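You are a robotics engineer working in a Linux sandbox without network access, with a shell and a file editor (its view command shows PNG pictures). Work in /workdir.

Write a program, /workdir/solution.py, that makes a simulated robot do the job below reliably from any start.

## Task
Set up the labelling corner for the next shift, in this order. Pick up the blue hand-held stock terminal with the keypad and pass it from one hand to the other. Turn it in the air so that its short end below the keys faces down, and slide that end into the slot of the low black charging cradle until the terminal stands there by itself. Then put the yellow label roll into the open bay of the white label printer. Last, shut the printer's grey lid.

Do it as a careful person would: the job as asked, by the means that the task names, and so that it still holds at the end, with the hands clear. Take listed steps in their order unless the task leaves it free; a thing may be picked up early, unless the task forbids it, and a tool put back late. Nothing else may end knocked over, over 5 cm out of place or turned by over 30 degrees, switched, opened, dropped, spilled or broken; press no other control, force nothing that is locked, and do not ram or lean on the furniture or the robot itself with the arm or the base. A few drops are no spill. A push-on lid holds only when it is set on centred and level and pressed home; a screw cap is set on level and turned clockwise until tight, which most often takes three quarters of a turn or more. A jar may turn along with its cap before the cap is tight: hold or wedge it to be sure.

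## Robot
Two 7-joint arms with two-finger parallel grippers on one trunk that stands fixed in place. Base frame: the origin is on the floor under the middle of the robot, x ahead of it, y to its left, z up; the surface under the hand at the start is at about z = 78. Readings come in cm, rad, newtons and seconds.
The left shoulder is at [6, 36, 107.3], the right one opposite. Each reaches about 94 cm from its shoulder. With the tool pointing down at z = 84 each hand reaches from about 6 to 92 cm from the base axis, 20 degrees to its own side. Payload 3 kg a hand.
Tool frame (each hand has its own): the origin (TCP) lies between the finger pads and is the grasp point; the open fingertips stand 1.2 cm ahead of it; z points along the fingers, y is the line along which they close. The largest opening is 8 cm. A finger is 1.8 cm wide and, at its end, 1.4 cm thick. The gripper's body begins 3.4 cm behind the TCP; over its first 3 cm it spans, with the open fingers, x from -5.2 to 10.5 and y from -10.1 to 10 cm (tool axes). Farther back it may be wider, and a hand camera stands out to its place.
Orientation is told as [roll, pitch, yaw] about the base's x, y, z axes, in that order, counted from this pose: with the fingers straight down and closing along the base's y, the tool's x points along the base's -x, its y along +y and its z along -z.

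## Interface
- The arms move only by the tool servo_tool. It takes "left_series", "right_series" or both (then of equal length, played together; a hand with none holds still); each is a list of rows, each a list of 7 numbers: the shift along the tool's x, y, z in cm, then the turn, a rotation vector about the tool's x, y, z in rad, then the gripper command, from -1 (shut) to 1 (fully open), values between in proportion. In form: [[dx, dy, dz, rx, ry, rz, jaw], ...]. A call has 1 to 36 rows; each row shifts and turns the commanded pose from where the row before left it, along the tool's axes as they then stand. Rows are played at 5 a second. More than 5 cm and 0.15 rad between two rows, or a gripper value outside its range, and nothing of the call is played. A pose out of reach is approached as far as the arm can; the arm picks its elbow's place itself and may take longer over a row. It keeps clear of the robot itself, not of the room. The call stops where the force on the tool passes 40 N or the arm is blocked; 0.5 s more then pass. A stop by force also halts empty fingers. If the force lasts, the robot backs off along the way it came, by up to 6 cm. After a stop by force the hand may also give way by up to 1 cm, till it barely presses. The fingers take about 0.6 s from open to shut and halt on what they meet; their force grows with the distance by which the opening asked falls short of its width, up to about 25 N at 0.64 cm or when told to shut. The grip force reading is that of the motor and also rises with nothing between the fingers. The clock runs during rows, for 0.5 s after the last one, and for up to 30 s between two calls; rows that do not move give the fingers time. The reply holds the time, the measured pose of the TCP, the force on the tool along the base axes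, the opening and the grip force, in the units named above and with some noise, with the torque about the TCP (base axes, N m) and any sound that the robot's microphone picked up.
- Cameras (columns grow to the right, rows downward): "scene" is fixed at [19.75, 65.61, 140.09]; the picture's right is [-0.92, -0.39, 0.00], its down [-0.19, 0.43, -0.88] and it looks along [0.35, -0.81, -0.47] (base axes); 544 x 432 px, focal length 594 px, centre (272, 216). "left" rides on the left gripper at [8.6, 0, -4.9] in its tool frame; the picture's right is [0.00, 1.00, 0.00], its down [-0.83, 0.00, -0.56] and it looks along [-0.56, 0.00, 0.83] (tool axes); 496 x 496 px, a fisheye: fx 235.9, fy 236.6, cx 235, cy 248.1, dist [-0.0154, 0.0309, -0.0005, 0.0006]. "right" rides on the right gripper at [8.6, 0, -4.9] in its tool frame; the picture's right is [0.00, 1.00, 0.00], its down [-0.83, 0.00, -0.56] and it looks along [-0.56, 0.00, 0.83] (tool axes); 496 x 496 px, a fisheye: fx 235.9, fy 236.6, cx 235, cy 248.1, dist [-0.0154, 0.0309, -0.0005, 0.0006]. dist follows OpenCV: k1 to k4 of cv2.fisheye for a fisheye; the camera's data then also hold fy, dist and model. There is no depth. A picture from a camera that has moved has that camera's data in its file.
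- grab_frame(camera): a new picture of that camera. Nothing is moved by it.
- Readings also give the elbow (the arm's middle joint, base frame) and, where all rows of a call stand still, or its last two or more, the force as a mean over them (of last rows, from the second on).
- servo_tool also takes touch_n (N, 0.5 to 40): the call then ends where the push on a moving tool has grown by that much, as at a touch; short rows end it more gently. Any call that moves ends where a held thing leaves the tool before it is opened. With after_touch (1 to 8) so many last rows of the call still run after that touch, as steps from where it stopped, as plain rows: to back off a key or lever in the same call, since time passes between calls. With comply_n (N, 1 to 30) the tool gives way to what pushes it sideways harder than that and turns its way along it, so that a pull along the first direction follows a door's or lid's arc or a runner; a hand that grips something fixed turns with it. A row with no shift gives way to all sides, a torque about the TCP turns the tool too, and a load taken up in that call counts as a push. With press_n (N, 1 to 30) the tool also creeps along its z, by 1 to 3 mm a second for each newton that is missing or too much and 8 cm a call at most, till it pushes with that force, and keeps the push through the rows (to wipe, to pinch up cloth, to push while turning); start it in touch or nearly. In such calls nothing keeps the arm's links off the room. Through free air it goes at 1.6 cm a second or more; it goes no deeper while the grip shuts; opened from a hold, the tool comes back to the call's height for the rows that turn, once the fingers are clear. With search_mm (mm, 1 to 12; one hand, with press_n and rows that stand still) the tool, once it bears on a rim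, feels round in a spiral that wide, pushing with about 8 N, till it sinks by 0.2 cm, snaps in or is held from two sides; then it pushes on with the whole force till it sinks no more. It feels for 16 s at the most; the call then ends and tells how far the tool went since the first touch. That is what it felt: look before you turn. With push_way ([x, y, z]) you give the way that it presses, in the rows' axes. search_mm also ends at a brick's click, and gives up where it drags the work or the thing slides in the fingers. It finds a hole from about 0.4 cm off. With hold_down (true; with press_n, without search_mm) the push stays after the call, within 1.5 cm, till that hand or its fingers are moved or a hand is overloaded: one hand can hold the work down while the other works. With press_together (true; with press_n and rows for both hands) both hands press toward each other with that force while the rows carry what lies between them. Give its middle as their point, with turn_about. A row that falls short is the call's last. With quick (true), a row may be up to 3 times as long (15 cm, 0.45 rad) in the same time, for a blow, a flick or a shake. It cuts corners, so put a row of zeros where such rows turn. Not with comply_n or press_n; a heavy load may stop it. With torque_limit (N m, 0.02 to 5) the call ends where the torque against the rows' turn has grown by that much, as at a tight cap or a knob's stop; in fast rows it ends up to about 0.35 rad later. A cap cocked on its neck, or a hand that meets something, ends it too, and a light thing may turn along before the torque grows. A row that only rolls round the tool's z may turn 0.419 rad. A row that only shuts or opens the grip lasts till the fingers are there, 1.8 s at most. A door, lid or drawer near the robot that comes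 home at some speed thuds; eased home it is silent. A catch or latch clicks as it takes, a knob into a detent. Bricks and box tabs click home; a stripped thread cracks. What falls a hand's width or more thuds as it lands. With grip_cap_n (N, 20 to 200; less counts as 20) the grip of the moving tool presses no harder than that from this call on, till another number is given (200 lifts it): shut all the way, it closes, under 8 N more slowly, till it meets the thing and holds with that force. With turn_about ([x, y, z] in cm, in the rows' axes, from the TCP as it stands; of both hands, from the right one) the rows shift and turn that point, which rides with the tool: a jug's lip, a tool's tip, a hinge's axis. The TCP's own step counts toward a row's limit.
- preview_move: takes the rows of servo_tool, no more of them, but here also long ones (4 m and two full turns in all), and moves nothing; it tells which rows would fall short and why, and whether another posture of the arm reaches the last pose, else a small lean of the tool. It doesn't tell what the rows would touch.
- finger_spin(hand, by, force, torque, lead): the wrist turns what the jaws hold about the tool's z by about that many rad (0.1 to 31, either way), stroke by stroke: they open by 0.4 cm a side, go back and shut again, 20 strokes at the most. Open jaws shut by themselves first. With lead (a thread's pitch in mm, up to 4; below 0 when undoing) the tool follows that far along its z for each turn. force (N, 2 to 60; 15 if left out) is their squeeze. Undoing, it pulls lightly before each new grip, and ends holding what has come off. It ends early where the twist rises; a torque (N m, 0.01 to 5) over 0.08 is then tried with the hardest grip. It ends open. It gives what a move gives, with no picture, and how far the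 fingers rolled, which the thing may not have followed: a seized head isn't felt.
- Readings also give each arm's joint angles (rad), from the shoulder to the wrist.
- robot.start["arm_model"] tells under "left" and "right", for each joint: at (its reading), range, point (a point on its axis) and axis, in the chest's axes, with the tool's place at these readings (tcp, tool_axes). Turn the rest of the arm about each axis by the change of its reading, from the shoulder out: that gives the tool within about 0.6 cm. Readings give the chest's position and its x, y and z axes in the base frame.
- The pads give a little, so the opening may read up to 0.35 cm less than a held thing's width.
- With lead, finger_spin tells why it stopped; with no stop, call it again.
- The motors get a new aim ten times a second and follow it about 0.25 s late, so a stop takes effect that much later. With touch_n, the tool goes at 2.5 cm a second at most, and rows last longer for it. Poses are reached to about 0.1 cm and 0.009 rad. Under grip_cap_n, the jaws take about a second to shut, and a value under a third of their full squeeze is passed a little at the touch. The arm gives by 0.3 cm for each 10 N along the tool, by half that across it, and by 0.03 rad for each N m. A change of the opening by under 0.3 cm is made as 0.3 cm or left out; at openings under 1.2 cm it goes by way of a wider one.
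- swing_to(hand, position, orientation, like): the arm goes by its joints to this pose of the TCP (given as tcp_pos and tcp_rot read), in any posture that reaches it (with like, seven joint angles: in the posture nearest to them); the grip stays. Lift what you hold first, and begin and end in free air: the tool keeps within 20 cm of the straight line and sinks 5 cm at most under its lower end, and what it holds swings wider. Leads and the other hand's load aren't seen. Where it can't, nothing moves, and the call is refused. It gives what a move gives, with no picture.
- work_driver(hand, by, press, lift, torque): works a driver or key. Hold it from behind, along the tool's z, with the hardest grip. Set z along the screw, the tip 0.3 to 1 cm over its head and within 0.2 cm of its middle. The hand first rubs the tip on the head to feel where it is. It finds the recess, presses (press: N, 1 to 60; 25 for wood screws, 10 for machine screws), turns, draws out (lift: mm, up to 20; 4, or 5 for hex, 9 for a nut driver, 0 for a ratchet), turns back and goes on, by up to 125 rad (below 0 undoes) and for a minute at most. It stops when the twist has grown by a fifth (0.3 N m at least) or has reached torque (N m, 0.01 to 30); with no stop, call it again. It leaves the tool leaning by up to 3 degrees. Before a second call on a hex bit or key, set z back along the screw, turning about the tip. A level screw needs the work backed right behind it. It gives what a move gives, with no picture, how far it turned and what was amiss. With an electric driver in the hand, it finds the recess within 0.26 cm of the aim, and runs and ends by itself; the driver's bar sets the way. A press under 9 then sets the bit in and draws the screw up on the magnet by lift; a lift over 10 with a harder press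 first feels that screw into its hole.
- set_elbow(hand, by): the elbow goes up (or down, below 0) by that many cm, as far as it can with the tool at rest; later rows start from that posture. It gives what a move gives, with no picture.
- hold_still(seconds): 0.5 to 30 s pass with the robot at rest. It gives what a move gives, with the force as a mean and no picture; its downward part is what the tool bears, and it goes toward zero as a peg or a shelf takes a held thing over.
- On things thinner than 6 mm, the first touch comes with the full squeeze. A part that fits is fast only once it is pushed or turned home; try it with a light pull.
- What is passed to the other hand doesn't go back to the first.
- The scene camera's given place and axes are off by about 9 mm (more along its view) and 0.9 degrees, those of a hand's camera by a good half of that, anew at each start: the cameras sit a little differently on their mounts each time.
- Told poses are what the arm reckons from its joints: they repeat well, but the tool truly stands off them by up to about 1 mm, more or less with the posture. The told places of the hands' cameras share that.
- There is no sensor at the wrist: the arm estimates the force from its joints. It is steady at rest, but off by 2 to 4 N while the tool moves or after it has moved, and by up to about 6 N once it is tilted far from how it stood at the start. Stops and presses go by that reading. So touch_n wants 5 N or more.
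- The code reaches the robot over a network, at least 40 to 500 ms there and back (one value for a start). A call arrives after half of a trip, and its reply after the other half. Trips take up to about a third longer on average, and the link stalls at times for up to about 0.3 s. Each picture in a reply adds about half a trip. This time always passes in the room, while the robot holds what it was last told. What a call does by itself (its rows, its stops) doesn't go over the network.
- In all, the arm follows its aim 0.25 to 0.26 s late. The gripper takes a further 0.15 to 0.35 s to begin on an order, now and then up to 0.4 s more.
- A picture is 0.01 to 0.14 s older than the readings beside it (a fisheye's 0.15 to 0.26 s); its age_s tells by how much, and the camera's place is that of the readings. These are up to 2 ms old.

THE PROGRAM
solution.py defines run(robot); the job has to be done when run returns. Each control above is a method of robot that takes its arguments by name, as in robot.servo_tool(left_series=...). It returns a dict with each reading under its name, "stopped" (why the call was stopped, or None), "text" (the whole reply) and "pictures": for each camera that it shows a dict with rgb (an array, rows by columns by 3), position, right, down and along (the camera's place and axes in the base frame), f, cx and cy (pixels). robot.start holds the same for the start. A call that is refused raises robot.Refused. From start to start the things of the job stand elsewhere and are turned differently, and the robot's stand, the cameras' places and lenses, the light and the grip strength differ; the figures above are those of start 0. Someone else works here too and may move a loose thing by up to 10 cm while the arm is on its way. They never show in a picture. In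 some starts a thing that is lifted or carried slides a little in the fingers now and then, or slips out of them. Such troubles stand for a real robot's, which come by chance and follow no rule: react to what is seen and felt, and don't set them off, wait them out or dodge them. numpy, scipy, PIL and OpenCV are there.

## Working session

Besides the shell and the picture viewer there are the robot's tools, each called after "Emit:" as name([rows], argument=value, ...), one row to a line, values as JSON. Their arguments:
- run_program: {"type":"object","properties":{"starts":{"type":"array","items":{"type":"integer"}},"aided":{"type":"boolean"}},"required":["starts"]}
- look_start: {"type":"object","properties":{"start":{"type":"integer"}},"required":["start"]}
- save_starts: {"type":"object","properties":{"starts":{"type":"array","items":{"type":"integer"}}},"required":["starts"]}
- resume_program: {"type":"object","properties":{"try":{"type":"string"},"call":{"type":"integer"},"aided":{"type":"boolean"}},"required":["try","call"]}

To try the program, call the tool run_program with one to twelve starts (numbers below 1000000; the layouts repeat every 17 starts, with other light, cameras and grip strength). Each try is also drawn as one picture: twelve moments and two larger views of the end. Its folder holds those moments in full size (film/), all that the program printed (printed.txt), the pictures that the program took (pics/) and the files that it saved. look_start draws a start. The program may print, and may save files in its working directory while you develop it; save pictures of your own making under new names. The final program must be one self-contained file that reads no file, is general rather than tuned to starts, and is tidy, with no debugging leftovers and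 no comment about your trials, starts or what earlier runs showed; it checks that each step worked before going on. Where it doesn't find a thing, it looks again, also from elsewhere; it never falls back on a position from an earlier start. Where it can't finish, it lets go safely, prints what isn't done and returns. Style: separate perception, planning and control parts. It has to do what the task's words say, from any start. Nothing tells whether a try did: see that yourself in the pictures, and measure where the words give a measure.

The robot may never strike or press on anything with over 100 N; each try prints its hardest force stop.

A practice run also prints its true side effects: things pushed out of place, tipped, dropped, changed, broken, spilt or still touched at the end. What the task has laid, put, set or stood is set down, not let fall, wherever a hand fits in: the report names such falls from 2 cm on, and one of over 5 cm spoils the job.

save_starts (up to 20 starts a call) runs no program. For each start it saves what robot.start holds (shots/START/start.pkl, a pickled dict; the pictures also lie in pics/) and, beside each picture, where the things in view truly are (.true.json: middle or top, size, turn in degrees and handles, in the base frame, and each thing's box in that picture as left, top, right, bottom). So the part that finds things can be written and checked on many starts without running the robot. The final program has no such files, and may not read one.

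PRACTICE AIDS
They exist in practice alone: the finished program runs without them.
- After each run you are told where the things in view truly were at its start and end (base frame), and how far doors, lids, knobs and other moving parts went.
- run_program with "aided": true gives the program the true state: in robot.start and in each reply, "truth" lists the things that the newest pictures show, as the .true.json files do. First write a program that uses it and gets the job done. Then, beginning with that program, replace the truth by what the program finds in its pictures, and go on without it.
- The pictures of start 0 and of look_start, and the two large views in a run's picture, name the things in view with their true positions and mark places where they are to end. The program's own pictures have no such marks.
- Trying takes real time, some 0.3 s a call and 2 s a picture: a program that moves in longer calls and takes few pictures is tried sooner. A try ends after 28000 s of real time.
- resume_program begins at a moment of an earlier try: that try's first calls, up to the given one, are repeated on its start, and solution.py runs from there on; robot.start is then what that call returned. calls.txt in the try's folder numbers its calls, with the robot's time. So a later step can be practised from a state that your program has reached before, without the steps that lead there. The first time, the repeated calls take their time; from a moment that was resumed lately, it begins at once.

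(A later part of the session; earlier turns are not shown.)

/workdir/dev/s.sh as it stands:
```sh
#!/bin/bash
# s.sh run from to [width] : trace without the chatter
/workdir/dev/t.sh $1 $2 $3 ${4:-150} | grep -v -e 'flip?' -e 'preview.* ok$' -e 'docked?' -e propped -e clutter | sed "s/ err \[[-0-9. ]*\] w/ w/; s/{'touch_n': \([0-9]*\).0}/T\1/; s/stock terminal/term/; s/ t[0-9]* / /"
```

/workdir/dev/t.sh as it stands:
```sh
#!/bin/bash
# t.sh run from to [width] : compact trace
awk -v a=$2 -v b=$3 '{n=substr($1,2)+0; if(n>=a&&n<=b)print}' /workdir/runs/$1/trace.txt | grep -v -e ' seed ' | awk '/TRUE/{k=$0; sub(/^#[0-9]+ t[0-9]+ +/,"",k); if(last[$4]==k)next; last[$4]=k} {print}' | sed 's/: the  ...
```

Emit:
run_program(starts=[19,25,26,27,28,29,30,31,32,33], aided=true)

```text
start 19: the program ran to its end; ended at 199 s after 128 calls; force stops 0; side effects: none; picture: runs/015_start19/film.png
truly, at the start (base frame, cm): stock terminal middle [44.8, 3.0, 79.2], turned -90.0 degrees; charging cradle well top [75.0, 15.0, 79.8], turned -90.0 degrees; label roll middle [24.7, -9.0, 81.1], turned -15.0 degrees; printer roll bay top [69.7, -1.0, 79.4], turned -90.0 degrees; printer lid middle [76.3, -1.0, 92.9], turned to 100.0 degrees (shut 0.0, open 100.0); price checker middle [71.0, -25.0, 88.0], turned -90.0 degrees; print key middle [60.2, -5.0, 87.0], slid to -0.0 (shut 0.0, open 0.2); printer power key middle [60.2, 3.0, 87.0], slid to -0.0 (shut 0.0, open 0.2); price checker power key middle [67.2, -22.2, 81.2], slid to -0.0 (shut 0.0, open 0.2); terminal one key middle [45.6, 4.8, 80.4], slid to -0.0 (shut 0.0, open 0.2); terminal four key middle [44.1, 4.8, 80.4], slid to -0.0 (shut 0.0, open 0.2); terminal seven key middle [42.6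, 4.8, 80.4], slid to -0.0 (shut 0.0, open 0.2); price checker clear key middle [67.2, -27.8, 81.2], slid to -0.0 (shut 0.0, open 0.2); terminal clear key middle [41.1, 4.8, 80.4], slid to -0.0 (shut 0.0, open 0.2); terminal two key middle [45.6, 3.0, 80.4], slid to -0.0 (shut 0.0, open 0.2); terminal five key middle [44.1, 3.0, 80.4], slid to -0.0 (shut 0.0, open 0.2)
truly, at the end (base frame, cm): stock terminal middle [75.2, 14.9, 87.6], turned -91.0 degrees; charging cradle well top [75.0, 15.0, 79.8], turned -90.0 degrees; label roll middle [69.2, -1.1, 82.5], turned -15.0 degrees; printer lid middle [69.7, -1.0, 87.4], turned to -0.0 degrees (shut 0.0, open 100.0); rubber stamp middle [45.0, -30.0, 81.9], turned -90.0 degrees; dome cap middle [57.0, -49.3, 86.1], turned 88.0 degrees; kids wash bottle middle [60.2, -53.9, 90.8], turned -87.0 degrees; print key middle [60.2, -5.0, 87.0], slid to -0.0 (shut 0.0, open 0.2); price checker middle [71.0, -25.0, 88.0], turned -90.0 degrees; price checker clear key middle [67.2, -27.8, 81.2], slid to -0.0 (shut 0.0, open 0.2); price checker power key middle [67.2, -22.2, 81.2], slid to -0.0 (shut 0.0, open 0.2); kids wash bottle middle [64.5, -49.5, 86.1], turned 88.0 degrees; dome cap middle [67.7, -53.5, 91.1], turned -87.0 degrees; kids wash bottle middle [61.7, -51.1, 81.2], turned -100.0 degrees; printer power key middle [60.2, 3.0, 87.0], slid to -0.0 (shut 0.0, open 0.2); kids wash bottle middle [59.9, -64.7, 91.4], turned -100.0 degrees
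truly, parts that move: printer lid turns from 0 (shut) to 100 (open) degrees: 100 at the start, -0 to 100 on the way, -0 at the end; print key slides from 0 (shut) to 2 (open) mm: -0 at the start, -0 to -0 on the way, -0 at the end; printer power key slides from 0 (shut) to 2 (open) mm: -0 at the start, -0 to -0 on the way, -0 at the end; price checker power key slides from 0 (shut) to 2 (open) mm: -0 at the start, -0 to -0 on the way, -0 at the end; terminal one key slides from 0 (shut) to 2 (open) mm: -0 at the start, -0 to -0 on the way, -0 at the end; terminal four key slides from 0 (shut) to 2 (open) mm: -0 at the start, -0 to -0 on the way, -0 at the end; terminal seven key slides from 0 (shut) to 2 (open) mm: -0 at the start, -0 to -0 on the way, -0 at the end; price checker clear key slides from 0 (shut) to 2 (open) mm: -0 at the start, -0 to -0 on the way, -0 at the end
Done: the terminal stands in its cradle, the roll is in the printer and the lid is shut.

start 25: the program ran to its end; ended at 189 s after 119 calls; force stops 0; side effects: none; picture: runs/015_start25/film.png
truly, at the start (base frame, cm): stock terminal middle [44.7, -2.0, 79.2], turned -90.0 degrees; charging cradle well top [75.0, 10.0, 79.8], turned -90.0 degrees; label roll middle [24.5, -24.2, 81.1], turned 129.0 degrees; printer roll bay top [69.8, -6.0, 79.4], turned -90.0 degrees; printer lid middle [76.3, -6.0, 92.9], turned to 100.0 degrees (shut 0.0, open 100.0); printer power key middle [60.2, -2.0, 87.0], slid to -0.0 (shut 0.0, open 0.2); rubber stamp middle [45.0, -35.0, 81.9], turned -90.0 degrees; charging cradle middle [75.0, 10.0, 81.8], turned -90.0 degrees; print key middle [60.2, -10.0, 87.0], slid to -0.0 (shut 0.0, open 0.2); label printer middle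 [64.5, -6.0, 82.9], turned -90.0 degrees; price checker middle [71.0, -30.0, 88.0], turned -90.0 degrees; dome cap middle [57.0, -54.3, 86.1], turned 88.0 degrees; terminal one key middle [45.6, -0.2, 80.4], slid to -0.0 (shut 0.0, open 0.2); kids wash bottle middle [60.2, -58.9, 90.8], turned -87.0 degrees; terminal four key middle [44.1, -0.2, 80.4], slid to -0.0 (shut 0.0, open 0.2); terminal two key middle [45.6, -2.0, 80.4], slid to -0.0 (shut 0.0, open 0.2)
truly, at the end (base frame, cm): stock terminal middle [67.5, 8.2, 85.7], turned -91.0 degrees; charging cradle well top [75.0, 10.0, 79.8], turned -90.0 degrees; label roll middle [24.5, -24.2, 81.1], turned 129.0 degrees; printer roll bay top [69.8, -6.0, 79.4], turned -90.0 degrees; printer lid middle [76.3, -6.0, 92.9], turned to 100.0 degrees (shut 0.0, open 100.0); rubber stamp middle [45.0, -35.0, 81.9], turned -90.0 degrees; print key middle [60.2, -10.0, 87.0], slid to -0.0 (shut 0.0, open 0.2); price checker middle [71.0, -30.0, 88.0], turned -90.0 degrees; dome cap middle [57.0, -54.3, 86.1], turned 88.0 degrees; price checker power key middle [67.2, -27.2, 81.2], slid to -0.0 (shut 0.0, open 0.2); price checker clear key middle [67.2, -32.8, 81.2], slid to -0.0 (shut 0.0, open 0.2); printer power key middle [60.2, -2.0, 87.0], slid to -0.0 (shut 0.0, open 0.2); kids wash bottle middle [60.2, -58.9, 90.8], turned -87.0 degrees; terminal one key middle [66.3, 10.0, 86.6], slid to -0.0 (shut 0.0, open 0.2); terminal four key middle [66.3, 10.0, 85.1], slid to -0.0 (shut 0.0, open 0.2); label printer middle [64.5, -6.0, 82.9], turned -90.0 degrees
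truly, parts that move: printer lid turns from 0 (shut) to 100 (open) degrees: 100 at the start, 100 to 100 on the way, 100 at the end; printer power key slides from 0 (shut) to 2 (open) mm: -0 at the start, -0 to -0 on the way, -0 at the end; print key slides from 0 (shut) to 2 (open) mm: -0 at the start, -0 to -0 on the way, -0 at the end; terminal one key slides from 0 (shut) to 2 (open) mm: -0 at the start, -0 to -0 on the way, -0 at the end; terminal four key slides from 0 (shut) to 2 (open) mm: -0 at the start, -0 to -0 on the way, -0 at the end; terminal two key slides from 0 (shut) to 2 (open) mm: -0 at the start, -0 to -0 on the way, -0 at the end; price checker power key slides from 0 (shut) to 2 (open) mm: -0 at the start, -0 to -0 on the way, -0 at the end; terminal nine key slides from 0 (shut) to 2 (open) mm: -0 at the start, -0 to -0 on the way, -0 at the end
Setback: the terminal slipped out of the right hand; trying again.
Setback: the terminal slipped out of the left hand; trying again.
Stopped because the terminal lies where the left hand can't take it. Not done: docking the terminal, loading the roll, shutting the lid.

start 26: the program ran to its end; ended at 228 s after 128 calls; force stops 1, the hardest at 40 N; side effects: none; picture: runs/015_start26/film.png
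truly, at the start (base frame, cm): stock terminal middle [44.8, 3.0, 79.2], turned -90.0 degrees; charging cradle well top [75.0, 15.0, 79.8], turned -90.0 degrees; label roll middle [46.4, -15.8, 81.1], turned 124.0 degrees; printer lid middle [76.3, -1.0, 92.9], turned to 100.0 degrees (shut 0.0, open 100.0); print key middle [60.2, -5.0, 87.0], slid to -0.0 (shut 0.0, open 0.2); printer power key middle [60.2, 3.0, 87.0], slid to -0.0 (shut 0.0, open 0.2); price checker middle [71.0, -25.0, 88.0], turned -90.0 degrees; rubber stamp middle [45.0, -30.0, 81.9], turned -90.0 degrees; price checker power key middle [67.2, -22.2, 81.2], slid to -0.0 (shut 0.0, open 0.2); price checker clear key middle [67.2, -27.8, 81.2], slid to -0.0 (shut 0.0, open 0.2); terminal one key middle [45.6, 4.8, 80.4], slid to -0.0 (shut 0.0, open 0.2); terminal four key middle [44.1, 4.8, 80.4], slid to -0.0 (shut 0.0, open 0.2); terminal seven key middle [42.6, 4.8, 80.4], slid to -0.0 (shut 0.0, open 0.2); terminal two key middle [45.6, 3.0, 80.4], slid to -0.0 (shut 0.0, open 0.2); terminal clear key middle [41.1, 4.8, 80.4], slid to -0.0 (shut 0.0, open 0.2); terminal five key middle [44.1, 3.0, 80.4], slid to -0.0 (shut 0.0, open 0.2)
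truly, at the end (base frame, cm): stock terminal middle [75.0, 15.0, 87.6], turned -90.0 degrees; charging cradle well top [75.0, 15.0, 79.8], turned -90.0 degrees; label roll middle [69.2, -1.1, 82.5], turned 102.0 degrees; printer lid middle [69.7, -1.0, 87.4], turned to -0.0 degrees (shut 0.0, open 100.0); rubber stamp middle [45.0, -30.0, 81.9], turned -90.0 degrees; dome cap middle [57.0, -49.3, 86.1], turned 88.0 degrees; kids wash bottle middle [60.2, -53.9, 90.8], turned -87.0 degrees; print key middle [60.2, -5.0, 87.0], slid to -0.0 (shut 0.0, open 0.2); price checker middle [71.0, -25.0, 88.0], turned -90.0 degrees; price checker clear key middle [67.2, -27.8, 81.2], slid to -0.0 (shut 0.0, open 0.2); kids wash bottle middle [64.5, -49.5, 86.1], turned 88.0 degrees; dome cap middle [67.7, -53.5, 91.1], turned -87.0 degrees; kids wash bottle middle [61.7, -51.1, 81.2], turned -100.0 degrees; printer power key middle [60.2, 3.0, 87.0], slid to -0.0 (shut 0.0, open 0.2); kids wash bottle middle [59.9, -64.7, 91.4], turned -100.0 degrees
truly, parts that move: printer lid turns from 0 (shut) to 100 (open) degrees: 100 at the start, -0 to 100 on the way, -0 at the end; print key slides from 0 (shut) to 2 (open) mm: -0 at the start, -0 to -0 on the way, -0 at the end; printer power key slides from 0 (shut) to 2 (open) mm: -0 at the start, -0 to -0 on the way, -0 at the end; price checker power key slides from 0 (shut) to 2 (open) mm: -0 at the start, -0 to -0 on the way, -0 at the end; price checker clear key slides from 0 (shut) to 2 (open) mm: -0 at the start, -0 to -0 on the way, -0 at the end; terminal one key slides from 0 (shut) to 2 (open) mm: -0 at the start, -0 to -0 on the way, -0 at the end; terminal four key slides from 0 (shut) to 2 (open) mm: -0 at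 the start, -0 to -0 on the way, -0 at the end; terminal seven key slides from 0 (shut) to 2 (open) mm: -0 at the start, -0 to -0 on the way, -0 at the end
Done: the terminal stands in its cradle, the roll is in the printer and the lid is shut.

start 27: the program ran to its end; ended at 187 s after 125 calls; force stops 0; side effects: none; picture: runs/015_start27/film.png
truly, at the start (base frame, cm): stock terminal middle [44.8, 3.0, 79.2], turned -90.0 degrees; charging cradle well top [75.0, 15.0, 79.8], turned -90.0 degrees; label roll middle [38.5, -25.2, 81.1], turned 170.0 degrees; printer roll bay top [69.7, -1.0, 79.4], turned -90.0 degrees; printer lid middle [76.3, -1.0, 92.9], turned to 100.0 degrees (shut 0.0, open 100.0); printer power key middle [60.2, 3.0, 87.0], slid to -0.0 (shut 0.0, open 0.2); rubber stamp middle [45.0, -30.0, 81.9], turned -90.0 degrees; terminal one key middle [45.6, 4.8, 80.4], slid to -0.0 (shut 0.0, open 0.2); terminal four key middle [44.1, 4.8, 80.4], slid to -0.0 (shut 0.0, open 0.2); print key middle [60.2, -5.0, 87.0], slid to -0.0 (shut 0.0, open 0.2); terminal seven key middle [42.6, 4.8, 80.4], slid to -0.0 (shut 0.0, open 0.2); terminal two key middle [45.6, 3.0, 80.4], slid to -0.0 (shut 0.0, open 0.2); terminal clear key middle [41.1, 4.8, 80.4], slid to -0.0 (shut 0.0, open 0.2); terminal five key middle [44.1, 3.0, 80.4], slid to -0.0 (shut 0.0, open 0.2); price checker middle [71.0, -25.0, 88.0], turned -90.0 degrees; terminal eight key middle [42.6, 3.0, 80.4], slid to -0.0 (shut 0.0, open 0.2)
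truly, at the end (base frame, cm): stock terminal middle [75.0, 14.8, 87.6], turned -90.0 degrees; label roll middle [69.4, -0.9, 82.5], turned -161.0 degrees; printer lid middle [69.7, -1.0, 87.4], turned to -0.0 degrees (shut 0.0, open 100.0); rubber stamp middle [45.0, -30.0, 81.9], turned -90.0 degrees; dome cap middle [57.0, -49.3, 86.1], turned 88.0 degrees; kids wash bottle middle [60.2, -53.9, 90.8], turned -87.0 degrees; print key middle [60.2, -5.0, 87.0], slid to -0.0 (shut 0.0, open 0.2); price checker middle [71.0, -25.0, 88.0], turned -90.0 degrees; price checker clear key middle [67.2, -27.8, 81.2], slid to -0.0 (shut 0.0, open 0.2); kids wash bottle middle [64.5, -49.5, 86.1], turned 88.0 degrees; dome cap middle [67.7, -53.5, 91.1], turned -87.0 degrees; kids wash bottle middle [61.7, -51.1, 81.2], turned -100.0 degrees; printer power key middle [60.2, 3.0, 87.0], slid to -0.0 (shut 0.0, open 0.2); kids wash bottle middle [59.9, -64.7, 91.4], turned -100.0 degrees
truly, parts that move: printer lid turns from 0 (shut) to 100 (open) degrees: 100 at the start, -0 to 100 on the way, -0 at the end; printer power key slides from 0 (shut) to 2 (open) mm: -0 at the start, -0 to -0 on the way, -0 at the end; terminal one key slides from 0 (shut) to 2 (open) mm: -0 at the start, -0 to -0 on the way, -0 at the end; terminal four key slides from 0 (shut) to 2 (open) mm: -0 at the start, -0 to -0 on the way, -0 at the end; print key slides from 0 (shut) to 2 (open) mm: -0 at the start, -0 to -0 on the way, -0 at the end; terminal seven key slides from 0 (shut) to 2 (open) mm: -0 at the start, -0 to -0 on the way, -0 at the end; terminal two key slides from 0 (shut) to 2 (open) mm: -0 at the start, -0 to -0 on the way, -0 at the end; terminal clear key slides from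 0 (shut) to 2 (open) mm: -0 at the start, -0 to -0 on the way, -0 at the end
Done: the terminal stands in its cradle, the roll is in the printer and the lid is shut.

start 28: the program ran to its end; ended at 177 s after 148 calls; force stops 0; side effects: none; picture: runs/015_start28/film.png
truly, at the start (base frame, cm): stock terminal middle [44.8, 3.0, 79.2], turned -90.0 degrees; charging cradle well top [75.0, 15.0, 79.8], turned -90.0 degrees; label roll middle [32.1, 5.0, 81.1], turned 91.0 degrees; printer roll bay top [69.7, -1.0, 79.4], turned -90.0 degrees; printer lid middle [76.3, -1.0, 92.9], turned to 100.0 degrees (shut 0.0, open 100.0); price checker middle [71.0, -25.0, 88.0], turned -90.0 degrees; print key middle [60.2, -5.0, 87.0], slid to -0.0 (shut 0.0, open 0.2); rubber stamp middle [45.0, -30.0, 81.9], turned -90.0 degrees; price checker clear key middle [67.2, -27.8, 81.2], slid to -0.0 (shut 0.0, open 0.2); price checker power key middle [67.2, -22.2, 81.2], slid to -0.0 (shut 0.0, open 0.2); dome cap middle [57.0, -49.3, 86.1], turned 88.0 degrees; printer power key middle [60.2, 3.0, 87.0], slid to -0.0 (shut 0.0, open 0.2); kids wash bottle middle [60.2, -53.9, 90.8], turned -87.0 degrees; kids wash bottle middle [64.5, -49.5, 86.1], turned 88.0 degrees; dome cap middle [67.7, -53.5, 91.1], turned -87.0 degrees; label printer middle [64.5, -1.0, 82.9], turned -90.0 degrees
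truly, at the end (base frame, cm): stock terminal middle [43.3, -6.1, 79.2], turned 37.0 degrees; charging cradle well top [75.0, 15.0, 79.8], turned -90.0 degrees; label roll middle [32.1, 5.0, 81.1], turned 91.0 degrees; printer roll bay top [69.7, -1.0, 79.4], turned -90.0 degrees; printer lid middle [76.3, -1.0, 92.9], turned to 100.0 degrees (shut 0.0, open 100.0); rubber stamp middle [45.0, -30.0, 81.9], turned -90.0 degrees; terminal clear key middle [44.1, -10.1, 80.4], slid to -0.0 (shut 0.0, open 0.2); dome cap middle [57.0, -49.3, 86.1], turned 88.0 degrees; terminal seven key middle [43.2, -8.9, 80.4], slid to -0.0 (shut 0.0, open 0.2); terminal zero key middle [45.5, -9.1, 80.4], slid to -0.0 (shut 0.0, open 0.2); kids wash bottle middle [60.2, -53.9, 90.8], turned -87.0 degrees; terminal four key middle [42.3, -7.8, 80.4], slid to -0.0 (shut 0.0, open 0.2); terminal eight key middle [44.6, -7.9, 80.4], slid to -0.0 (shut 0.0, open 0.2); terminal enter key middle [47.0, -8.0, 80.4], slid to -0.0 (shut 0.0, open 0.2); terminal five key middle [43.7, -6.7, 80.4], slid to -0.0 (shut 0.0, open 0.2); terminal one key middle [41.4, -6.6, 80.4], slid to -0.0 (shut 0.0, open 0.2)
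truly, parts that move: printer lid turns from 0 (shut) to 100 (open) degrees: 100 at the start, 100 to 100 on the way, 100 at the end; print key slides from 0 (shut) to 2 (open) mm: -0 at the start, -0 to -0 on the way, -0 at the end; price checker clear key slides from 0 (shut) to 2 (open) mm: -0 at the start, -0 to -0 on the way, -0 at the end; price checker power key slides from 0 (shut) to 2 (open) mm: -0 at the start, -0 to -0 on the way, -0 at the end; printer power key slides from 0 (shut) to 2 (open) mm: -0 at the start, -0 to -0 on the way, -0 at the end; terminal one key slides from 0 (shut) to 2 (open) mm: -0 at the start, -0 to -0 on the way, -0 at the end; terminal four key slides from 0 (shut) to 2 (open) mm: -0 at the start, -0 to -0 on the way, -0 at the end; terminal seven key slides from 0 (shut) to 2 (open) mm: -0 at the start, -0 to -0 on the way, -0 at the end
Setback: the left hand missed the terminal; trying again.
Setback: the left hand missed the terminal; trying again.
Setback: the left hand missed the terminal; trying again.
Setback: the left hand missed the terminal; trying again.
Setback: the left hand missed the terminal; trying again.
Stopped because the left hand missed the terminal. Not done: docking the terminal, loading the roll, shutting the lid.

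start 29: the program ran to its end; ended at 193 s after 127 calls; force stops 1, the hardest at 40 N; side effects: none; picture: runs/015_start29/film.png
truly, at the start (base frame, cm): stock terminal middle [44.7, 3.0, 79.2], turned -90.0 degrees; charging cradle well top [75.0, 15.0, 79.8], turned -90.0 degrees; label roll middle [23.9, -22.0, 81.1], turned -97.0 degrees; printer roll bay top [69.8, -1.0, 79.4], turned -90.0 degrees; printer lid middle [76.3, -1.0, 92.9], turned to 100.0 degrees (shut 0.0, open 100.0); printer power key middle [60.2, 3.0, 87.0], slid to -0.0 (shut 0.0, open 0.2); price checker middle [71.0, -25.0, 88.0], turned -90.0 degrees; print key middle [60.2, -5.0, 87.0], slid to -0.0 (shut 0.0, open 0.2); terminal one key middle [45.6, 4.8, 80.4], slid to -0.0 (shut 0.0, open 0.2); terminal four key middle [44.1, 4.8, 80.4], slid to -0.0 (shut 0.0, open 0.2); terminal two key middle [45.6, 3.0, 80.4], slid to -0.0 (shut 0.0, open 0.2); terminal seven key middle [42.6, 4.8, 80.4], slid to -0.0 (shut 0.0, open 0.2); terminal five key middle [44.1, 3.0, 80.4], slid to -0.0 (shut 0.0, open 0.2); terminal clear key middle [41.1, 4.8, 80.4], slid to -0.0 (shut 0.0, open 0.2); terminal eight key middle [42.6, 3.0, 80.4], slid to -0.0 (shut 0.0, open 0.2); terminal three key middle [45.6, 1.2, 80.4], slid to -0.0 (shut 0.0, open 0.2)
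truly, at the end (base frame, cm): stock terminal middle [75.1, 14.8, 87.6], turned -90.0 degrees; label roll middle [70.6, -0.5, 82.5], turned -112.0 degrees; printer lid middle [69.7, -0.9, 87.4], turned to -0.0 degrees (shut 0.0, open 100.0); rubber stamp middle [45.0, -30.0, 81.9], turned -90.0 degrees; dome cap middle [57.0, -49.3, 86.1], turned 88.0 degrees; kids wash bottle middle [60.2, -53.9, 90.8], turned -87.0 degrees; print key middle [60.2, -4.9, 87.0], slid to -0.0 (shut 0.0, open 0.2); price checker middle [71.0, -25.0, 88.0], turned -90.0 degrees; price checker clear key middle [67.2, -27.8, 81.2], slid to -0.0 (shut 0.0, open 0.2); price checker power key middle [67.2, -22.2, 81.2], slid to -0.0 (shut 0.0, open 0.2); kids wash bottle middle [64.5, -49.5, 86.1], turned 88.0 degrees; dome cap middle [67.7, -53.5, 91.1], turned -87.0 degrees; kids wash bottle middle [61.7, -51.1, 81.2], turned -100.0 degrees; printer power key middle [60.2, 3.1, 87.0], slid to -0.0 (shut 0.0, open 0.2); kids wash bottle middle [60.0, -64.7, 91.4], turned -100.0 degrees
truly, parts that move: printer lid turns from 0 (shut) to 100 (open) degrees: 100 at the start, -0 to 100 on the way, -0 at the end; printer power key slides from 0 (shut) to 2 (open) mm: -0 at the start, -0 to -0 on the way, -0 at the end; print key slides from 0 (shut) to 2 (open) mm: -0 at the start, -0 to -0 on the way, -0 at the end; terminal one key slides from 0 (shut) to 2 (open) mm: -0 at the start, -0 to -0 on the way, -0 at the end; terminal four key slides from 0 (shut) to 2 (open) mm: -0 at the start, -0 to -0 on the way, -0 at the end; terminal two key slides from 0 (shut) to 2 (open) mm: -0 at the start, -0 to -0 on the way, -0 at the end; terminal seven key slides from 0 (shut) to 2 (open) mm: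 -0 at the start, -0 to -0 on the way, -0 at the end; terminal five key slides from 0 (shut) to 2 (open) mm: -0 at the start, -0 to -0 on the way, -0 at the end
Done: the terminal stands in its cradle, the roll is in the printer and the lid is shut.

start 30: the program ran to its end; ended at 199 s after 128 calls; force stops 1, the hardest at 40 N; side effects: none; picture: runs/015_start30/film.png
truly, at the start (base frame, cm): stock terminal middle [49.7, 8.0, 79.2], turned -90.0 degrees; charging cradle well top [80.0, 20.0, 79.8], turned -90.0 degrees; label roll middle [63.0, -26.3, 81.1], turned 20.0 degrees; printer lid middle [81.3, 4.0, 92.9], turned to 100.0 degrees (shut 0.0, open 100.0); price checker middle [76.0, -20.0, 88.0], turned -90.0 degrees; kids wash bottle middle [65.2, -48.9, 90.8], turned -87.0 degrees; dome cap middle [62.0, -44.3, 86.1], turned 88.0 degrees; dome cap middle [72.7, -48.5, 91.1], turned -87.0 degrees; price checker clear key middle [72.2, -22.8, 81.2], slid to -0.0 (shut 0.0, open 0.2); kids wash bottle middle [69.5, -44.5, 86.1], turned 88.0 degrees; price checker power key middle [72.2, -17.2, 81.2], slid to -0.0 (shut 0.0, open 0.2); rubber stamp middle [50.0, -25.0, 81.9], turned -90.0 degrees; printer power key middle [65.2, 8.0, 87.0], slid to -0.0 (shut 0.0, open 0.2); kids wash bottle middle [66.7, -46.1, 81.2], turned -100.0 degrees; print key middle [65.2, 0.0, 87.0], slid to -0.0 (shut 0.0, open 0.2); kids wash bottle middle [67.6, -53.5, 86.3], turned -84.0 degrees
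truly, at the end (base frame, cm): stock terminal middle [80.1, 20.0, 87.6], turned -90.0 degrees; label roll middle [75.4, 3.9, 82.5], turned -141.0 degrees; printer lid middle [74.7, 4.0, 87.4], turned to -0.0 degrees (shut 0.0, open 100.0); rubber stamp middle [50.0, -25.0, 81.9], turned -90.0 degrees; dome cap middle [62.0, -44.3, 86.1], turned 88.0 degrees; kids wash bottle middle [65.2, -48.9, 90.8], turned -87.0 degrees; kids wash bottle middle [66.7, -46.1, 81.2], turned -100.0 degrees; kids wash bottle middle [69.5, -44.5, 86.1], turned 88.0 degrees; dome cap middle [72.7, -48.5, 91.1], turned -87.0 degrees; printer power key middle [65.2, 8.0, 87.0], slid to -0.0 (shut 0.0, open 0.2); kids wash bottle middle [65.0, -59.7, 91.4], turned -100.0 degrees; kids wash bottle middle [67.6, -53.5, 86.3], turned -84.0 degrees; price checker clear key middle [72.2, -22.8, 81.2], slid to -0.0 (shut 0.0, open 0.2); print key middle [65.2, 0.0, 87.0], slid to -0.0 (shut 0.0, open 0.2); price checker middle [76.0, -20.0, 88.0], turned -90.0 degrees; price checker power key middle [72.2, -17.2, 81.2], slid to -0.0 (shut 0.0, open 0.2)
truly, parts that move: printer lid turns from 0 (shut) to 100 (open) degrees: 100 at the start, -0 to 100 on the way, -0 at the end; price checker clear key slides from 0 (shut) to 2 (open) mm: -0 at the start, -0 to -0 on the way, -0 at the end; price checker power key slides from 0 (shut) to 2 (open) mm: -0 at the start, -0 to -0 on the way, -0 at the end; printer power key slides from 0 (shut) to 2 (open) mm: -0 at the start, -0 to -0 on the way, -0 at the end; print key slides from 0 (shut) to 2 (open) mm: -0 at the start, -0 to -0 on the way, -0 at the end; terminal one key slides from 0 (shut) to 2 (open) mm: -0 at the start, -0 to -0 on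 the way, -0 at the end; terminal four key slides from 0 (shut) to 2 (open) mm: -0 at the start, -0 to -0 on the way, -0 at the end; terminal seven key slides from 0 (shut) to 2 (open) mm: -0 at the start, -0 to -0 on the way, -0 at the end
Done: the terminal stands in its cradle, the roll is in the printer and the lid is shut.

start 31: the program ran to its end; ended at 217 s after 127 calls; force stops 0; side effects: none; picture: runs/015_start31/film.png
truly, at the start (base frame, cm): stock terminal middle [44.8, 3.0, 79.2], turned -90.0 degrees; charging cradle well top [75.0, 15.0, 79.8], turned -90.0 degrees; label roll middle [59.0, -29.0, 81.1], turned -48.0 degrees; printer roll bay top [69.7, -1.0, 79.4], turned -90.0 degrees; printer lid middle [76.3, -1.0, 92.9], turned to 100.0 degrees (shut 0.0, open 100.0); price checker middle [71.0, -25.0, 88.0], turned -90.0 degrees; print key middle [60.2, -5.0, 87.0], slid to -0.0 (shut 0.0, open 0.2); price checker power key middle [67.2, -22.2, 81.2], slid to -0.0 (shut 0.0, open 0.2); price checker clear key middle [67.2, -27.8, 81.2], slid to -0.0 (shut 0.0, open 0.2); printer power key middle [60.2, 3.0, 87.0], slid to -0.0 (shut 0.0, open 0.2); rubber stamp middle [45.0, -30.0, 81.9], turned -90.0 degrees; charging cradle middle [75.0, 15.0, 81.8], turned -90.0 degrees; dome cap middle [57.0, -49.3, 86.1], turned 88.0 degrees; kids wash bottle middle [64.5, -49.5, 86.1], turned 88.0 degrees; dome cap middle [67.7, -53.5, 91.1], turned -87.0 degrees; kids wash bottle middle [60.2, -53.9, 90.8], turned -87.0 degrees
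truly, at the end (base frame, cm): stock terminal middle [75.1, 14.9, 87.6], turned -90.0 degrees; label roll middle [69.2, -0.9, 82.5], turned -63.0 degrees; printer lid middle [69.7, -1.0, 87.4], turned to -0.0 degrees (shut 0.0, open 100.0); rubber stamp middle [45.0, -30.0, 81.9], turned -90.0 degrees; dome cap middle [57.0, -49.3, 86.1], turned 88.0 degrees; kids wash bottle middle [60.2, -53.9, 90.8], turned -87.0 degrees; print key middle [60.2, -5.0, 87.0], slid to -0.0 (shut 0.0, open 0.2); price checker middle [71.0, -25.0, 88.0], turned -90.0 degrees; price checker power key middle [67.2, -22.2, 81.2], slid to -0.0 (shut 0.0, open 0.2); kids wash bottle middle [64.5, -49.5, 86.1], turned 88.0 degrees; dome cap middle [67.7, -53.5, 91.1], turned -87.0 degrees; kids wash bottle middle [61.7, -51.1, 81.2], turned -100.0 degrees; printer power key middle [60.2, 3.0, 87.0], slid to -0.0 (shut 0.0, open 0.2); kids wash bottle middle [62.6, -58.5, 86.3], turned -84.0 degrees; kids wash bottle middle [59.9, -64.7, 91.4], turned -100.0 degrees
truly, parts that move: printer lid turns from 0 (shut) to 100 (open) degrees: 100 at the start, -0 to 100 on the way, -0 at the end; print key slides from 0 (shut) to 2 (open) mm: -0 at the start, -0 to -0 on the way, -0 at the end; price checker power key slides from 0 (shut) to 2 (open) mm: -0 at the start, -0 to -0 on the way, -0 at the end; price checker clear key slides from 0 (shut) to 2 (open) mm: -0 at the start, -0 to -0 on the way, -0 at the end; printer power key slides from 0 (shut) to 2 (open) mm: -0 at the start, -0 to -0 on the way, -0 at the end; terminal one key slides from 0 (shut) to 2 (open) mm: -0 at the start, -0 to -0 on the way, -0 at the end; terminal four key slides from 0 (shut) to 2 (open) mm: -0 at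 the start, -0 to -0 on the way, -0 at the end; terminal seven key slides from 0 (shut) to 2 (open) mm: -0 at the start, -0 to -0 on the way, -0 at the end
Done: the terminal stands in its cradle, the roll is in the printer and the lid is shut.

start 32: the program ran to its end; ended at 293 s after 186 calls; force stops 0; side effects: none; picture: runs/015_start32/film.png
truly, at the start (base frame, cm): stock terminal middle [49.8, 8.0, 79.2], turned -90.0 degrees; charging cradle well top [80.0, 20.0, 79.8], turned -90.0 degrees; label roll middle [64.2, -19.0, 81.1], turned -66.0 degrees; printer roll bay top [74.8, 4.0, 79.4], turned -90.0 degrees; printer lid middle [81.3, 4.0, 92.9], turned to 100.0 degrees (shut 0.0, open 100.0); print key middle [65.2, 0.0, 87.0], slid to -0.0 (shut 0.0, open 0.2); price checker middle [76.0, -20.0, 88.0], turned -90.0 degrees; price checker power key middle [72.2, -17.2, 81.2], slid to -0.0 (shut 0.0, open 0.2); rubber stamp middle [50.0, -25.0, 81.9], turned -90.0 degrees; price checker clear key middle [72.2, -22.8, 81.2], slid to -0.0 (shut 0.0, open 0.2); printer power key middle [65.2, 8.0, 87.0], slid to -0.0 (shut 0.0, open 0.2); label printer middle [69.5, 4.0, 82.9], turned -90.0 degrees; dome cap middle [62.0, -44.3, 86.1], turned 88.0 degrees; terminal four key middle [49.1, 9.8, 80.4], slid to -0.0 (shut 0.0, open 0.2); terminal seven key middle [47.6, 9.8, 80.4], slid to -0.0 (shut 0.0, open 0.2); terminal one key middle [50.6, 9.8, 80.4], slid to -0.0 (shut 0.0, open 0.2)
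truly, at the end (base frame, cm): stock terminal middle [80.0, 20.1, 87.5], turned -90.0 degrees; charging cradle well top [80.0, 20.0, 79.8], turned -90.0 degrees; printer lid middle [74.7, 4.0, 87.4], turned to -0.0 degrees (shut 0.0, open 100.0); rubber stamp middle [50.0, -25.0, 81.9], turned -90.0 degrees; dome cap middle [62.0, -44.3, 86.1], turned 88.0 degrees; kids wash bottle middle [65.2, -48.9, 90.8], turned -87.0 degrees; kids wash bottle middle [66.7, -46.1, 81.2], turned -100.0 degrees; kids wash bottle middle [69.5, -44.5, 86.1], turned 88.0 degrees; dome cap middle [72.7, -48.5, 91.1], turned -87.0 degrees; printer power key middle [65.2, 8.0, 87.0], slid to -0.0 (shut 0.0, open 0.2); kids wash bottle middle [64.9, -59.7, 91.4], turned -100.0 degrees; kids wash bottle middle [67.6, -53.5, 86.3], turned -84.0 degrees; price checker clear key middle [72.2, -22.8, 81.2], slid to -0.0 (shut 0.0, open 0.2); print key middle [65.2, 0.0, 87.0], slid to -0.0 (shut 0.0, open 0.2); price checker middle [76.0, -20.0, 88.0], turned -90.0 degrees; price checker power key middle [72.2, -17.2, 81.2], slid to -0.0 (shut 0.0, open 0.2)
truly, parts that move: printer lid turns from 0 (shut) to 100 (open) degrees: 100 at the start, -0 to 100 on the way, -0 at the end; print key slides from 0 (shut) to 2 (open) mm: -0 at the start, -0 to -0 on the way, -0 at the end; price checker power key slides from 0 (shut) to 2 (open) mm: -0 at the start, -0 to -0 on the way, -0 at the end; price checker clear key slides from 0 (shut) to 2 (open) mm: -0 at the start, -0 to -0 on the way, -0 at the end; printer power key slides from 0 (shut) to 2 (open) mm: -0 at the start, -0 to -0 on the way, -0 at the end; terminal four key slides from 0 (shut) to 2 (open) mm: -0 at the start, -0 to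 -0 on the way, -0 at the end; terminal seven key slides from 0 (shut) to 2 (open) mm: -0 at the start, -0 to -0 on the way, -0 at the end; terminal one key slides from 0 (shut) to 2 (open) mm: -0 at the start, -0 to -0 on the way, -0 at the end
Setback: the terminal slipped out of the right hand; trying again.
The terminal didn't go down into the slot; lining it up again.
The terminal didn't go down into the slot; lining it up again.
Done: the terminal stands in its cradle, the roll is in the printer and the lid is shut.

start 33: the program ran to its end; ended at 195 s after 127 calls; force stops 0; side effects: none; picture: runs/015_start33/film.png
truly, at the start (base frame, cm): stock terminal middle [44.8, 3.0, 79.2], turned -90.0 degrees; charging cradle well top [75.0, 15.0, 79.8], turned -90.0 degrees; label roll middle [52.9, -23.3, 81.1], turned -72.0 degrees; printer roll bay top [69.7, -1.0, 79.4], turned -90.0 degrees; printer lid middle [76.3, -1.0, 92.9], turned to 100.0 degrees (shut 0.0, open 100.0); price checker middle [71.0, -25.0, 88.0], turned -90.0 degrees; print key middle [60.2, -5.0, 87.0], slid to -0.0 (shut 0.0, open 0.2); price checker power key middle [67.2, -22.2, 81.2], slid to -0.0 (shut 0.0, open 0.2); price checker clear key middle [67.2, -27.8, 81.2], slid to -0.0 (shut 0.0, open 0.2); printer power key middle [60.2, 3.0, 87.0], slid to -0.0 (shut 0.0, open 0.2); rubber stamp middle [45.0, -30.0, 81.9], turned -90.0 degrees; label printer middle [64.5, -1.0, 82.9], turned -90.0 degrees; dome cap middle [57.0, -49.3, 86.1], turned 88.0 degrees; dome cap middle [67.7, -53.5, 91.1], turned -87.0 degrees; kids wash bottle middle [64.5, -49.5, 86.1], turned 88.0 degrees; kids wash bottle middle [60.2, -53.9, 90.8], turned -87.0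 degrees
truly, at the end (base frame, cm): stock terminal middle [75.0, 15.0, 87.5], turned -90.0 degrees; label roll middle [69.3, -1.0, 82.5], turned -65.0 degrees; printer lid middle [69.7, -1.0, 87.4], turned to -0.0 degrees (shut 0.0, open 100.0); rubber stamp middle [45.0, -30.0, 81.9], turned -90.0 degrees; dome cap middle [57.0, -49.3, 86.1], turned 88.0 degrees; kids wash bottle middle [60.2, -53.9, 90.8], turned -87.0 degrees; print key middle [60.2, -5.0, 87.0], slid to -0.0 (shut 0.0, open 0.2); price checker middle [71.0, -25.0, 88.0], turned -90.0 degrees; price checker clear key middle [67.2, -27.8, 81.2], slid to -0.0 (shut 0.0, open 0.2); price checker power key middle [67.2, -22.2, 81.2], slid to -0.0 (shut 0.0, open 0.2); kids wash bottle middle [64.5, -49.5, 86.1], turned 88.0 degrees; dome cap middle [67.7, -53.5, 91.1], turned -87.0 degrees; kids wash bottle middle [61.7, -51.1, 81.2], turned -100.0 degrees; printer power key middle [60.2, 3.0, 87.0], slid to -0.0 (shut 0.0, open 0.2); kids wash bottle middle [59.9, -64.7, 91.4], turned -100.0 degrees
truly, parts that move: printer lid turns from 0 (shut) to 100 (open) degrees: 100 at the start, -0 to 100 on the way, -0 at the end; print key slides from 0 (shut) to 2 (open) mm: -0 at the start, -0 to -0 on the way, -0 at the end; price checker power key slides from 0 (shut) to 2 (open) mm: -0 at the start, -0 to -0 on the way, -0 at the end; price checker clear key slides from 0 (shut) to 2 (open) mm: -0 at the start, -0 to -0 on the way, -0 at the end; printer power key slides from 0 (shut) to 2 (open) mm: -0 at the start, -0 to -0 on the way, -0 at the end; terminal one key slides from 0 (shut) to 2 (open) mm: -0 at the start, -0 to -0 on the way, -0 at the end; terminal four key slides from 0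 (shut) to 2 (open) mm: -0 at the start, -0 to -0 on the way, -0 at the end; terminal seven key slides from 0 (shut) to 2 (open) mm: -0 at the start, -0 to -0 on the way, -0 at the end
Done: the terminal stands in its cradle, the roll is in the printer and the lid is shut.
```

```bash
cd /workdir; dev/s.sh 015_start28 26 75 160; echo; dev/s.sh 015_start25 78 125 160
```

```text
#26 TRUE term [44.8, 3.0, 79.2] -90.00 90
#26 TRUE label roll [32.1, 5.0, 81.1] 91.00 0
#27 play right 6 <44.71 2.99 89.75|0 20.0 -0.1> w 8.00 F [-0.9 -1.2 1.4] 
#29 follow terminal 1 1.00 <44.80 3.03 79.20|0 0 -0.1>
#29 follow label roll 1 0.98 <32.11 5.05 81.10|0 0.0 0.0>
#30 play right 10 <44.80 3.03 83.20|0 20.0 -0.1> T8 w 8.00 F [-0.1 -0.5 3.6] 
#32 follow terminal 1 1.00 <44.82 3.03 79.21|0 0 0.0>
#33 play right 6 <44.82 3.03 79.71|0 20.0 0.0> T8 w 8.00 F [ 0.5 -1.7 2.8] 
#34 play right 4 <44.80 3.05 79.71|0.2 20.3 0.2> w 7.39 F [ 0.5 -1.7 2.9] 
#35 TRUE term [44.7, 3.0, 79.2] -90.00 90
#35 play right 4 <44.80 3.03 79.70|0.2 20.3 0.2> w 6.99 F [ 0.7 -1.9 3.4] 
#37 in hand terminal 1 1.00 [-0.01 0. 0.07 0. -0. 0. ]
#38 TRUE term [44.7, 3.0, 83.7] -90.00 90
#38 play right 3 <44.80 3.02 84.19|0.1 20.2 0.2> w 6.99 F [-0.5 -1.3 -2.5] 
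#40 TRUE term [42.1, -4.0, 93.9] 0.00 65
#40 play right 19 <42.00 -4.17 94.39|0.0 -5.0 90.0> w 6.99 F [ 1.7 0. -2.9] 
#41 TRUE term [42.0, -4.0, 93.9] 0.00 65
#43 in hand terminal 1 0.98 [-0.01 0. 0.01 0. -0. 0. ]
#44 play left 11 <42.09 8.82 100.06|-64.7 -0.2 -0.4> w 5.39 F [-1.6 0.1 1.1] 
#46 in hand terminal 1 0.98 [-0. 0. -0. 0. 0. 0.]
#47 play left 2 <42.05 4.83 98.14|-64.8 -0.2 -0.4> w 5.39 F [-2.8 1. 2.9] 
#49 in hand terminal 1 0.98 [-0. 0. 0. 0. -0. 0.]
#50 TRUE term [42.1, -4.2, 93.9] -1.00 64
#50 play left 7 <42.03 0.69 96.19|-64.7 -0.2 -0.4> T8 w 5.39 F [-2.9 0.4 2.2] stopped in row 5 (left hand)
#51 TRUE term [42.1, -4.2, 93.8] -1.00 64
#51 play left 3 <42.11 10.42 100.76|-64.7 -0.4 -0.7> w 5.39 F [-3.2 2. 0.1] 
#51 PRINT Setback: the left hand missed the terminal; trying again.
#52 play left 2 <42.14 14.06 102.44|-64.7 -0.5 -0.6> w 5.39 F [-2.3 0.8 -0.4] 
#53 play left 2 <42.09 14.04 109.00|-64.7 -0.5 -0.7> w 5.39 F [-3.3 0.7 -1.4] 
#54 TRUE term [42.0, -4.2, 93.8] -1.00 64
#55 TRUE term [42.1, -4.2, 93.8] -1.00 64
#55 play left 9 <44.00 36.00 112.00|0 0.0 -20.0> w 5.39 F [-1.8 -0.3 -0.5] 
#57 TRUE term [42.0, -4.0, 93.9] 0.00 65
#57 play right 1 <42.00 -4.16 94.39|0.0 -4.8 90.0> w 6.99 F [ 1.9 -0.7 -2.6] 
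#60 in hand terminal 1 0.98 [ 0. 0. -0. 0. 0. 0.]
#61 play left 11 <41.99 8.89 99.89|-65.1 0.0 -0.1> w 5.39 F [-1.8 0.9 -0.8] 
#63 in hand terminal 1 0.98 [ 0. 0. 0.01 0. -0. 0. ]
#64 play left 2 <41.99 4.86 98.11|-65.1 0.0 -0.2> w 5.39 F [-2.9 2.4 -0.4] 
#66 in hand terminal 1 0.97 [ 0. 0. -0. 0. 0. 0.]
#67 TRUE term [42.0, -4.2, 93.8] 0.00 65
#67 play left 7 <41.97 0.70 96.16|-65.2 0.0 -0.1> T8 w 5.39 F [-2.4 1.5 -2.2] stopped in row 5 (left hand)
#68 TRUE term [42.0, -4.2, 93.7] 0.00 65
#68 play left 3 <42.00 10.43 100.57|-65.4 0.1 0.2> w 5.39 F [-1.8 1.3 -1.1] 
#68 PRINT Setback: the left hand missed the terminal; trying again.
#69 play left 2 <41.96 14.06 102.29|-65.3 0.0 0.3> w 5.39 F [-2.9 2.5 0.5] 
#70 play left 2 <41.98 14.08 109.00|-65.3 0.1 0.3> w 5.39 F [-0.5 1.7 -0.6] 
#71 TRUE term [41.9, -4.2, 93.7] 0.00 65
#72 TRUE term [42.0, -4.2, 93.7] 0.00 65
#72 play left 10 <44.00 36.00 112.00|0.0 0.0 -20.0> w 5.39 F [ 1. -0.6 1.3] 
#74 TRUE term [42.0, -4.0, 93.9] 0.00 65
#74 play right 1 <42.00 -4.16 94.39|0.0 -4.9 90.0> w 6.99 F [-0.7 -1. -4.1] 

#78 TRUE term [38.1, -3.7, 89.2] 0.00 65
#78 TRUE label roll [24.5, -24.2, 81.1] 129.00 0
#78 play left 4 <37.98 0.81 91.31|-65.2 0.2 0.1> w 2.39 F [-2.5 -0.6 -1.7] 
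#79 play right 4 <37.99 -5.21 89.06|0.1 -25.1 89.8> w 8.02 F [-2.6 -0.2 -1.1] 
#80 play right 4 <37.99 -8.63 96.30|0.0 -25.2 89.9> w 8.02 F [ 0. 0.6 -0.3] 
#81 TRUE term [38.1, -3.8, 89.1] 0.00 65
#81 play right 10 <42.00 -28.00 112.00|0.0 0.0 20.0> w 8.02 F [-1.2 0.8 0.1] 
#82 TRUE term [38.1, -3.7, 89.1] 0.00 65
#83 TRUE term [53.0, 8.0, 85.8] -91.00 1
#83 play left 21 <52.91 9.97 92.86|0.1 0 -90.1> w 2.39 F [-1.4 1.1 8.1] 
#84 TRUE term [53.0, 7.9, 85.8] -90.00 0
#84 play left 1 <52.91 9.97 92.86|0.1 0 -90.1> w 2.39 F [-0.4 2.1 16.9] 
#86 follow cradle 1 0.83 <75.19 9.90 77.89|0 -0.1 0.0>
#87 TRUE term [67.4, 8.2, 85.8] -91.00 1
#87 play left 10 <70.67 9.90 98.28|0.1 0 -90.0> w 0.00 F [-0.5 -0.8 -1.6] stopped in row 10 (left hand): the held thing left the tool
#87 PRINT Setback: the terminal slipped out of the left hand; trying again.
#88 TRUE term [67.6, 8.2, 85.8] -91.00 1
#89 TRUE term [67.5, 8.2, 85.7] -91.00 0
#89 swing right <42.00 -27.96 111.96|0.0 0.1 19.7> [ 0.15 -0.59 0.06 2.51 0.04 1.22 -0.15]
#90 play left 2 <70.30 9.83 101.20|0.0 0.8 -90.0> w 0.00 F [-0.4 -0.7 0.7] 
#91 play left 3 <70.38 9.81 109.00|-0.1 0.8 -90.0> w 0.00 F [-0.1 -1. 0.1] 
#93 play left 11 <44.00 36.00 112.00|0.0 0.0 -20.0> w 0.00 F [ 0.3 -0.1 -1.2] 
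#94 play left 9 <59.15 9.90 105.87|0 -17.1 0.0> w 0.00 F [-0.4 -0.2 -1.5] 
#95 play left 1 <59.15 9.90 105.87|0 -17.1 0.0> w 0.00 F [-1.3 0.4 -1.4] 
#97 follow cradle 1 0.55 <75.17 10.18 77.89|0 -0.1 3.9>
#98 play left 5 <52.00 24.00 108.00|0.0 -8.0 -15.0> w 0.00 F [ 0.8 -1. -2.5] 
#100 follow cradle 1 0.47 <79.33 9.71 78.00|0 0 178.7>
#101 play left 4 <52.00 24.03 107.95|-0.4 -7.9 -14.8> w 8.02 F [ 0.6 -0.4 -2.6] 
#102 play left 7 <64.00 5.90 103.00|0.0 6.0 10.0> w 8.02 F [-1.1 -0.8 -2. ] 
#105 play left 3 <68.00 13.90 103.00|0.0 6.0 -10.0> w 8.02 F [-1.2 -0.4 -0.9] 
#108 play left 6 <52.00 24.00 108.00|0.0 -8.0 -15.0> w 8.02 F [-0.8 -1.3 -0.1] 
#111 play left 10 <64.87 -6.87 101.00|0.0 10.0 0.0> w 8.02 F [-0.6 -0.6 -0.3] 
#113 brass 0.01
#113 brass 0.08
#113 PRINT Stopped because the terminal lies where the left hand can't take it. Not done: docking the terminal, loading the roll, shutting the lid.
#115 play left 2 <65.60 -6.78 104.98|-0.1 9.8 0.1> w 8.02 F [-0.2 -1.1 -0.9] 
#116 play left 2 <65.15 -6.38 109.00|-0.1 9.8 0.1> w 8.02 F [-0.2 -1.6 -0.5] 
#118 play left 14 <44.00 36.00 112.00|0.0 0.0 -20.0> w 8.02 F [ 0.3 -1.4 -1.9] 
#119 play left 1 <44.00 36.00 112.00|0.0 0.0 -20.0> w 8.02 F [ 0.2 -0.5 -1.6] 
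```

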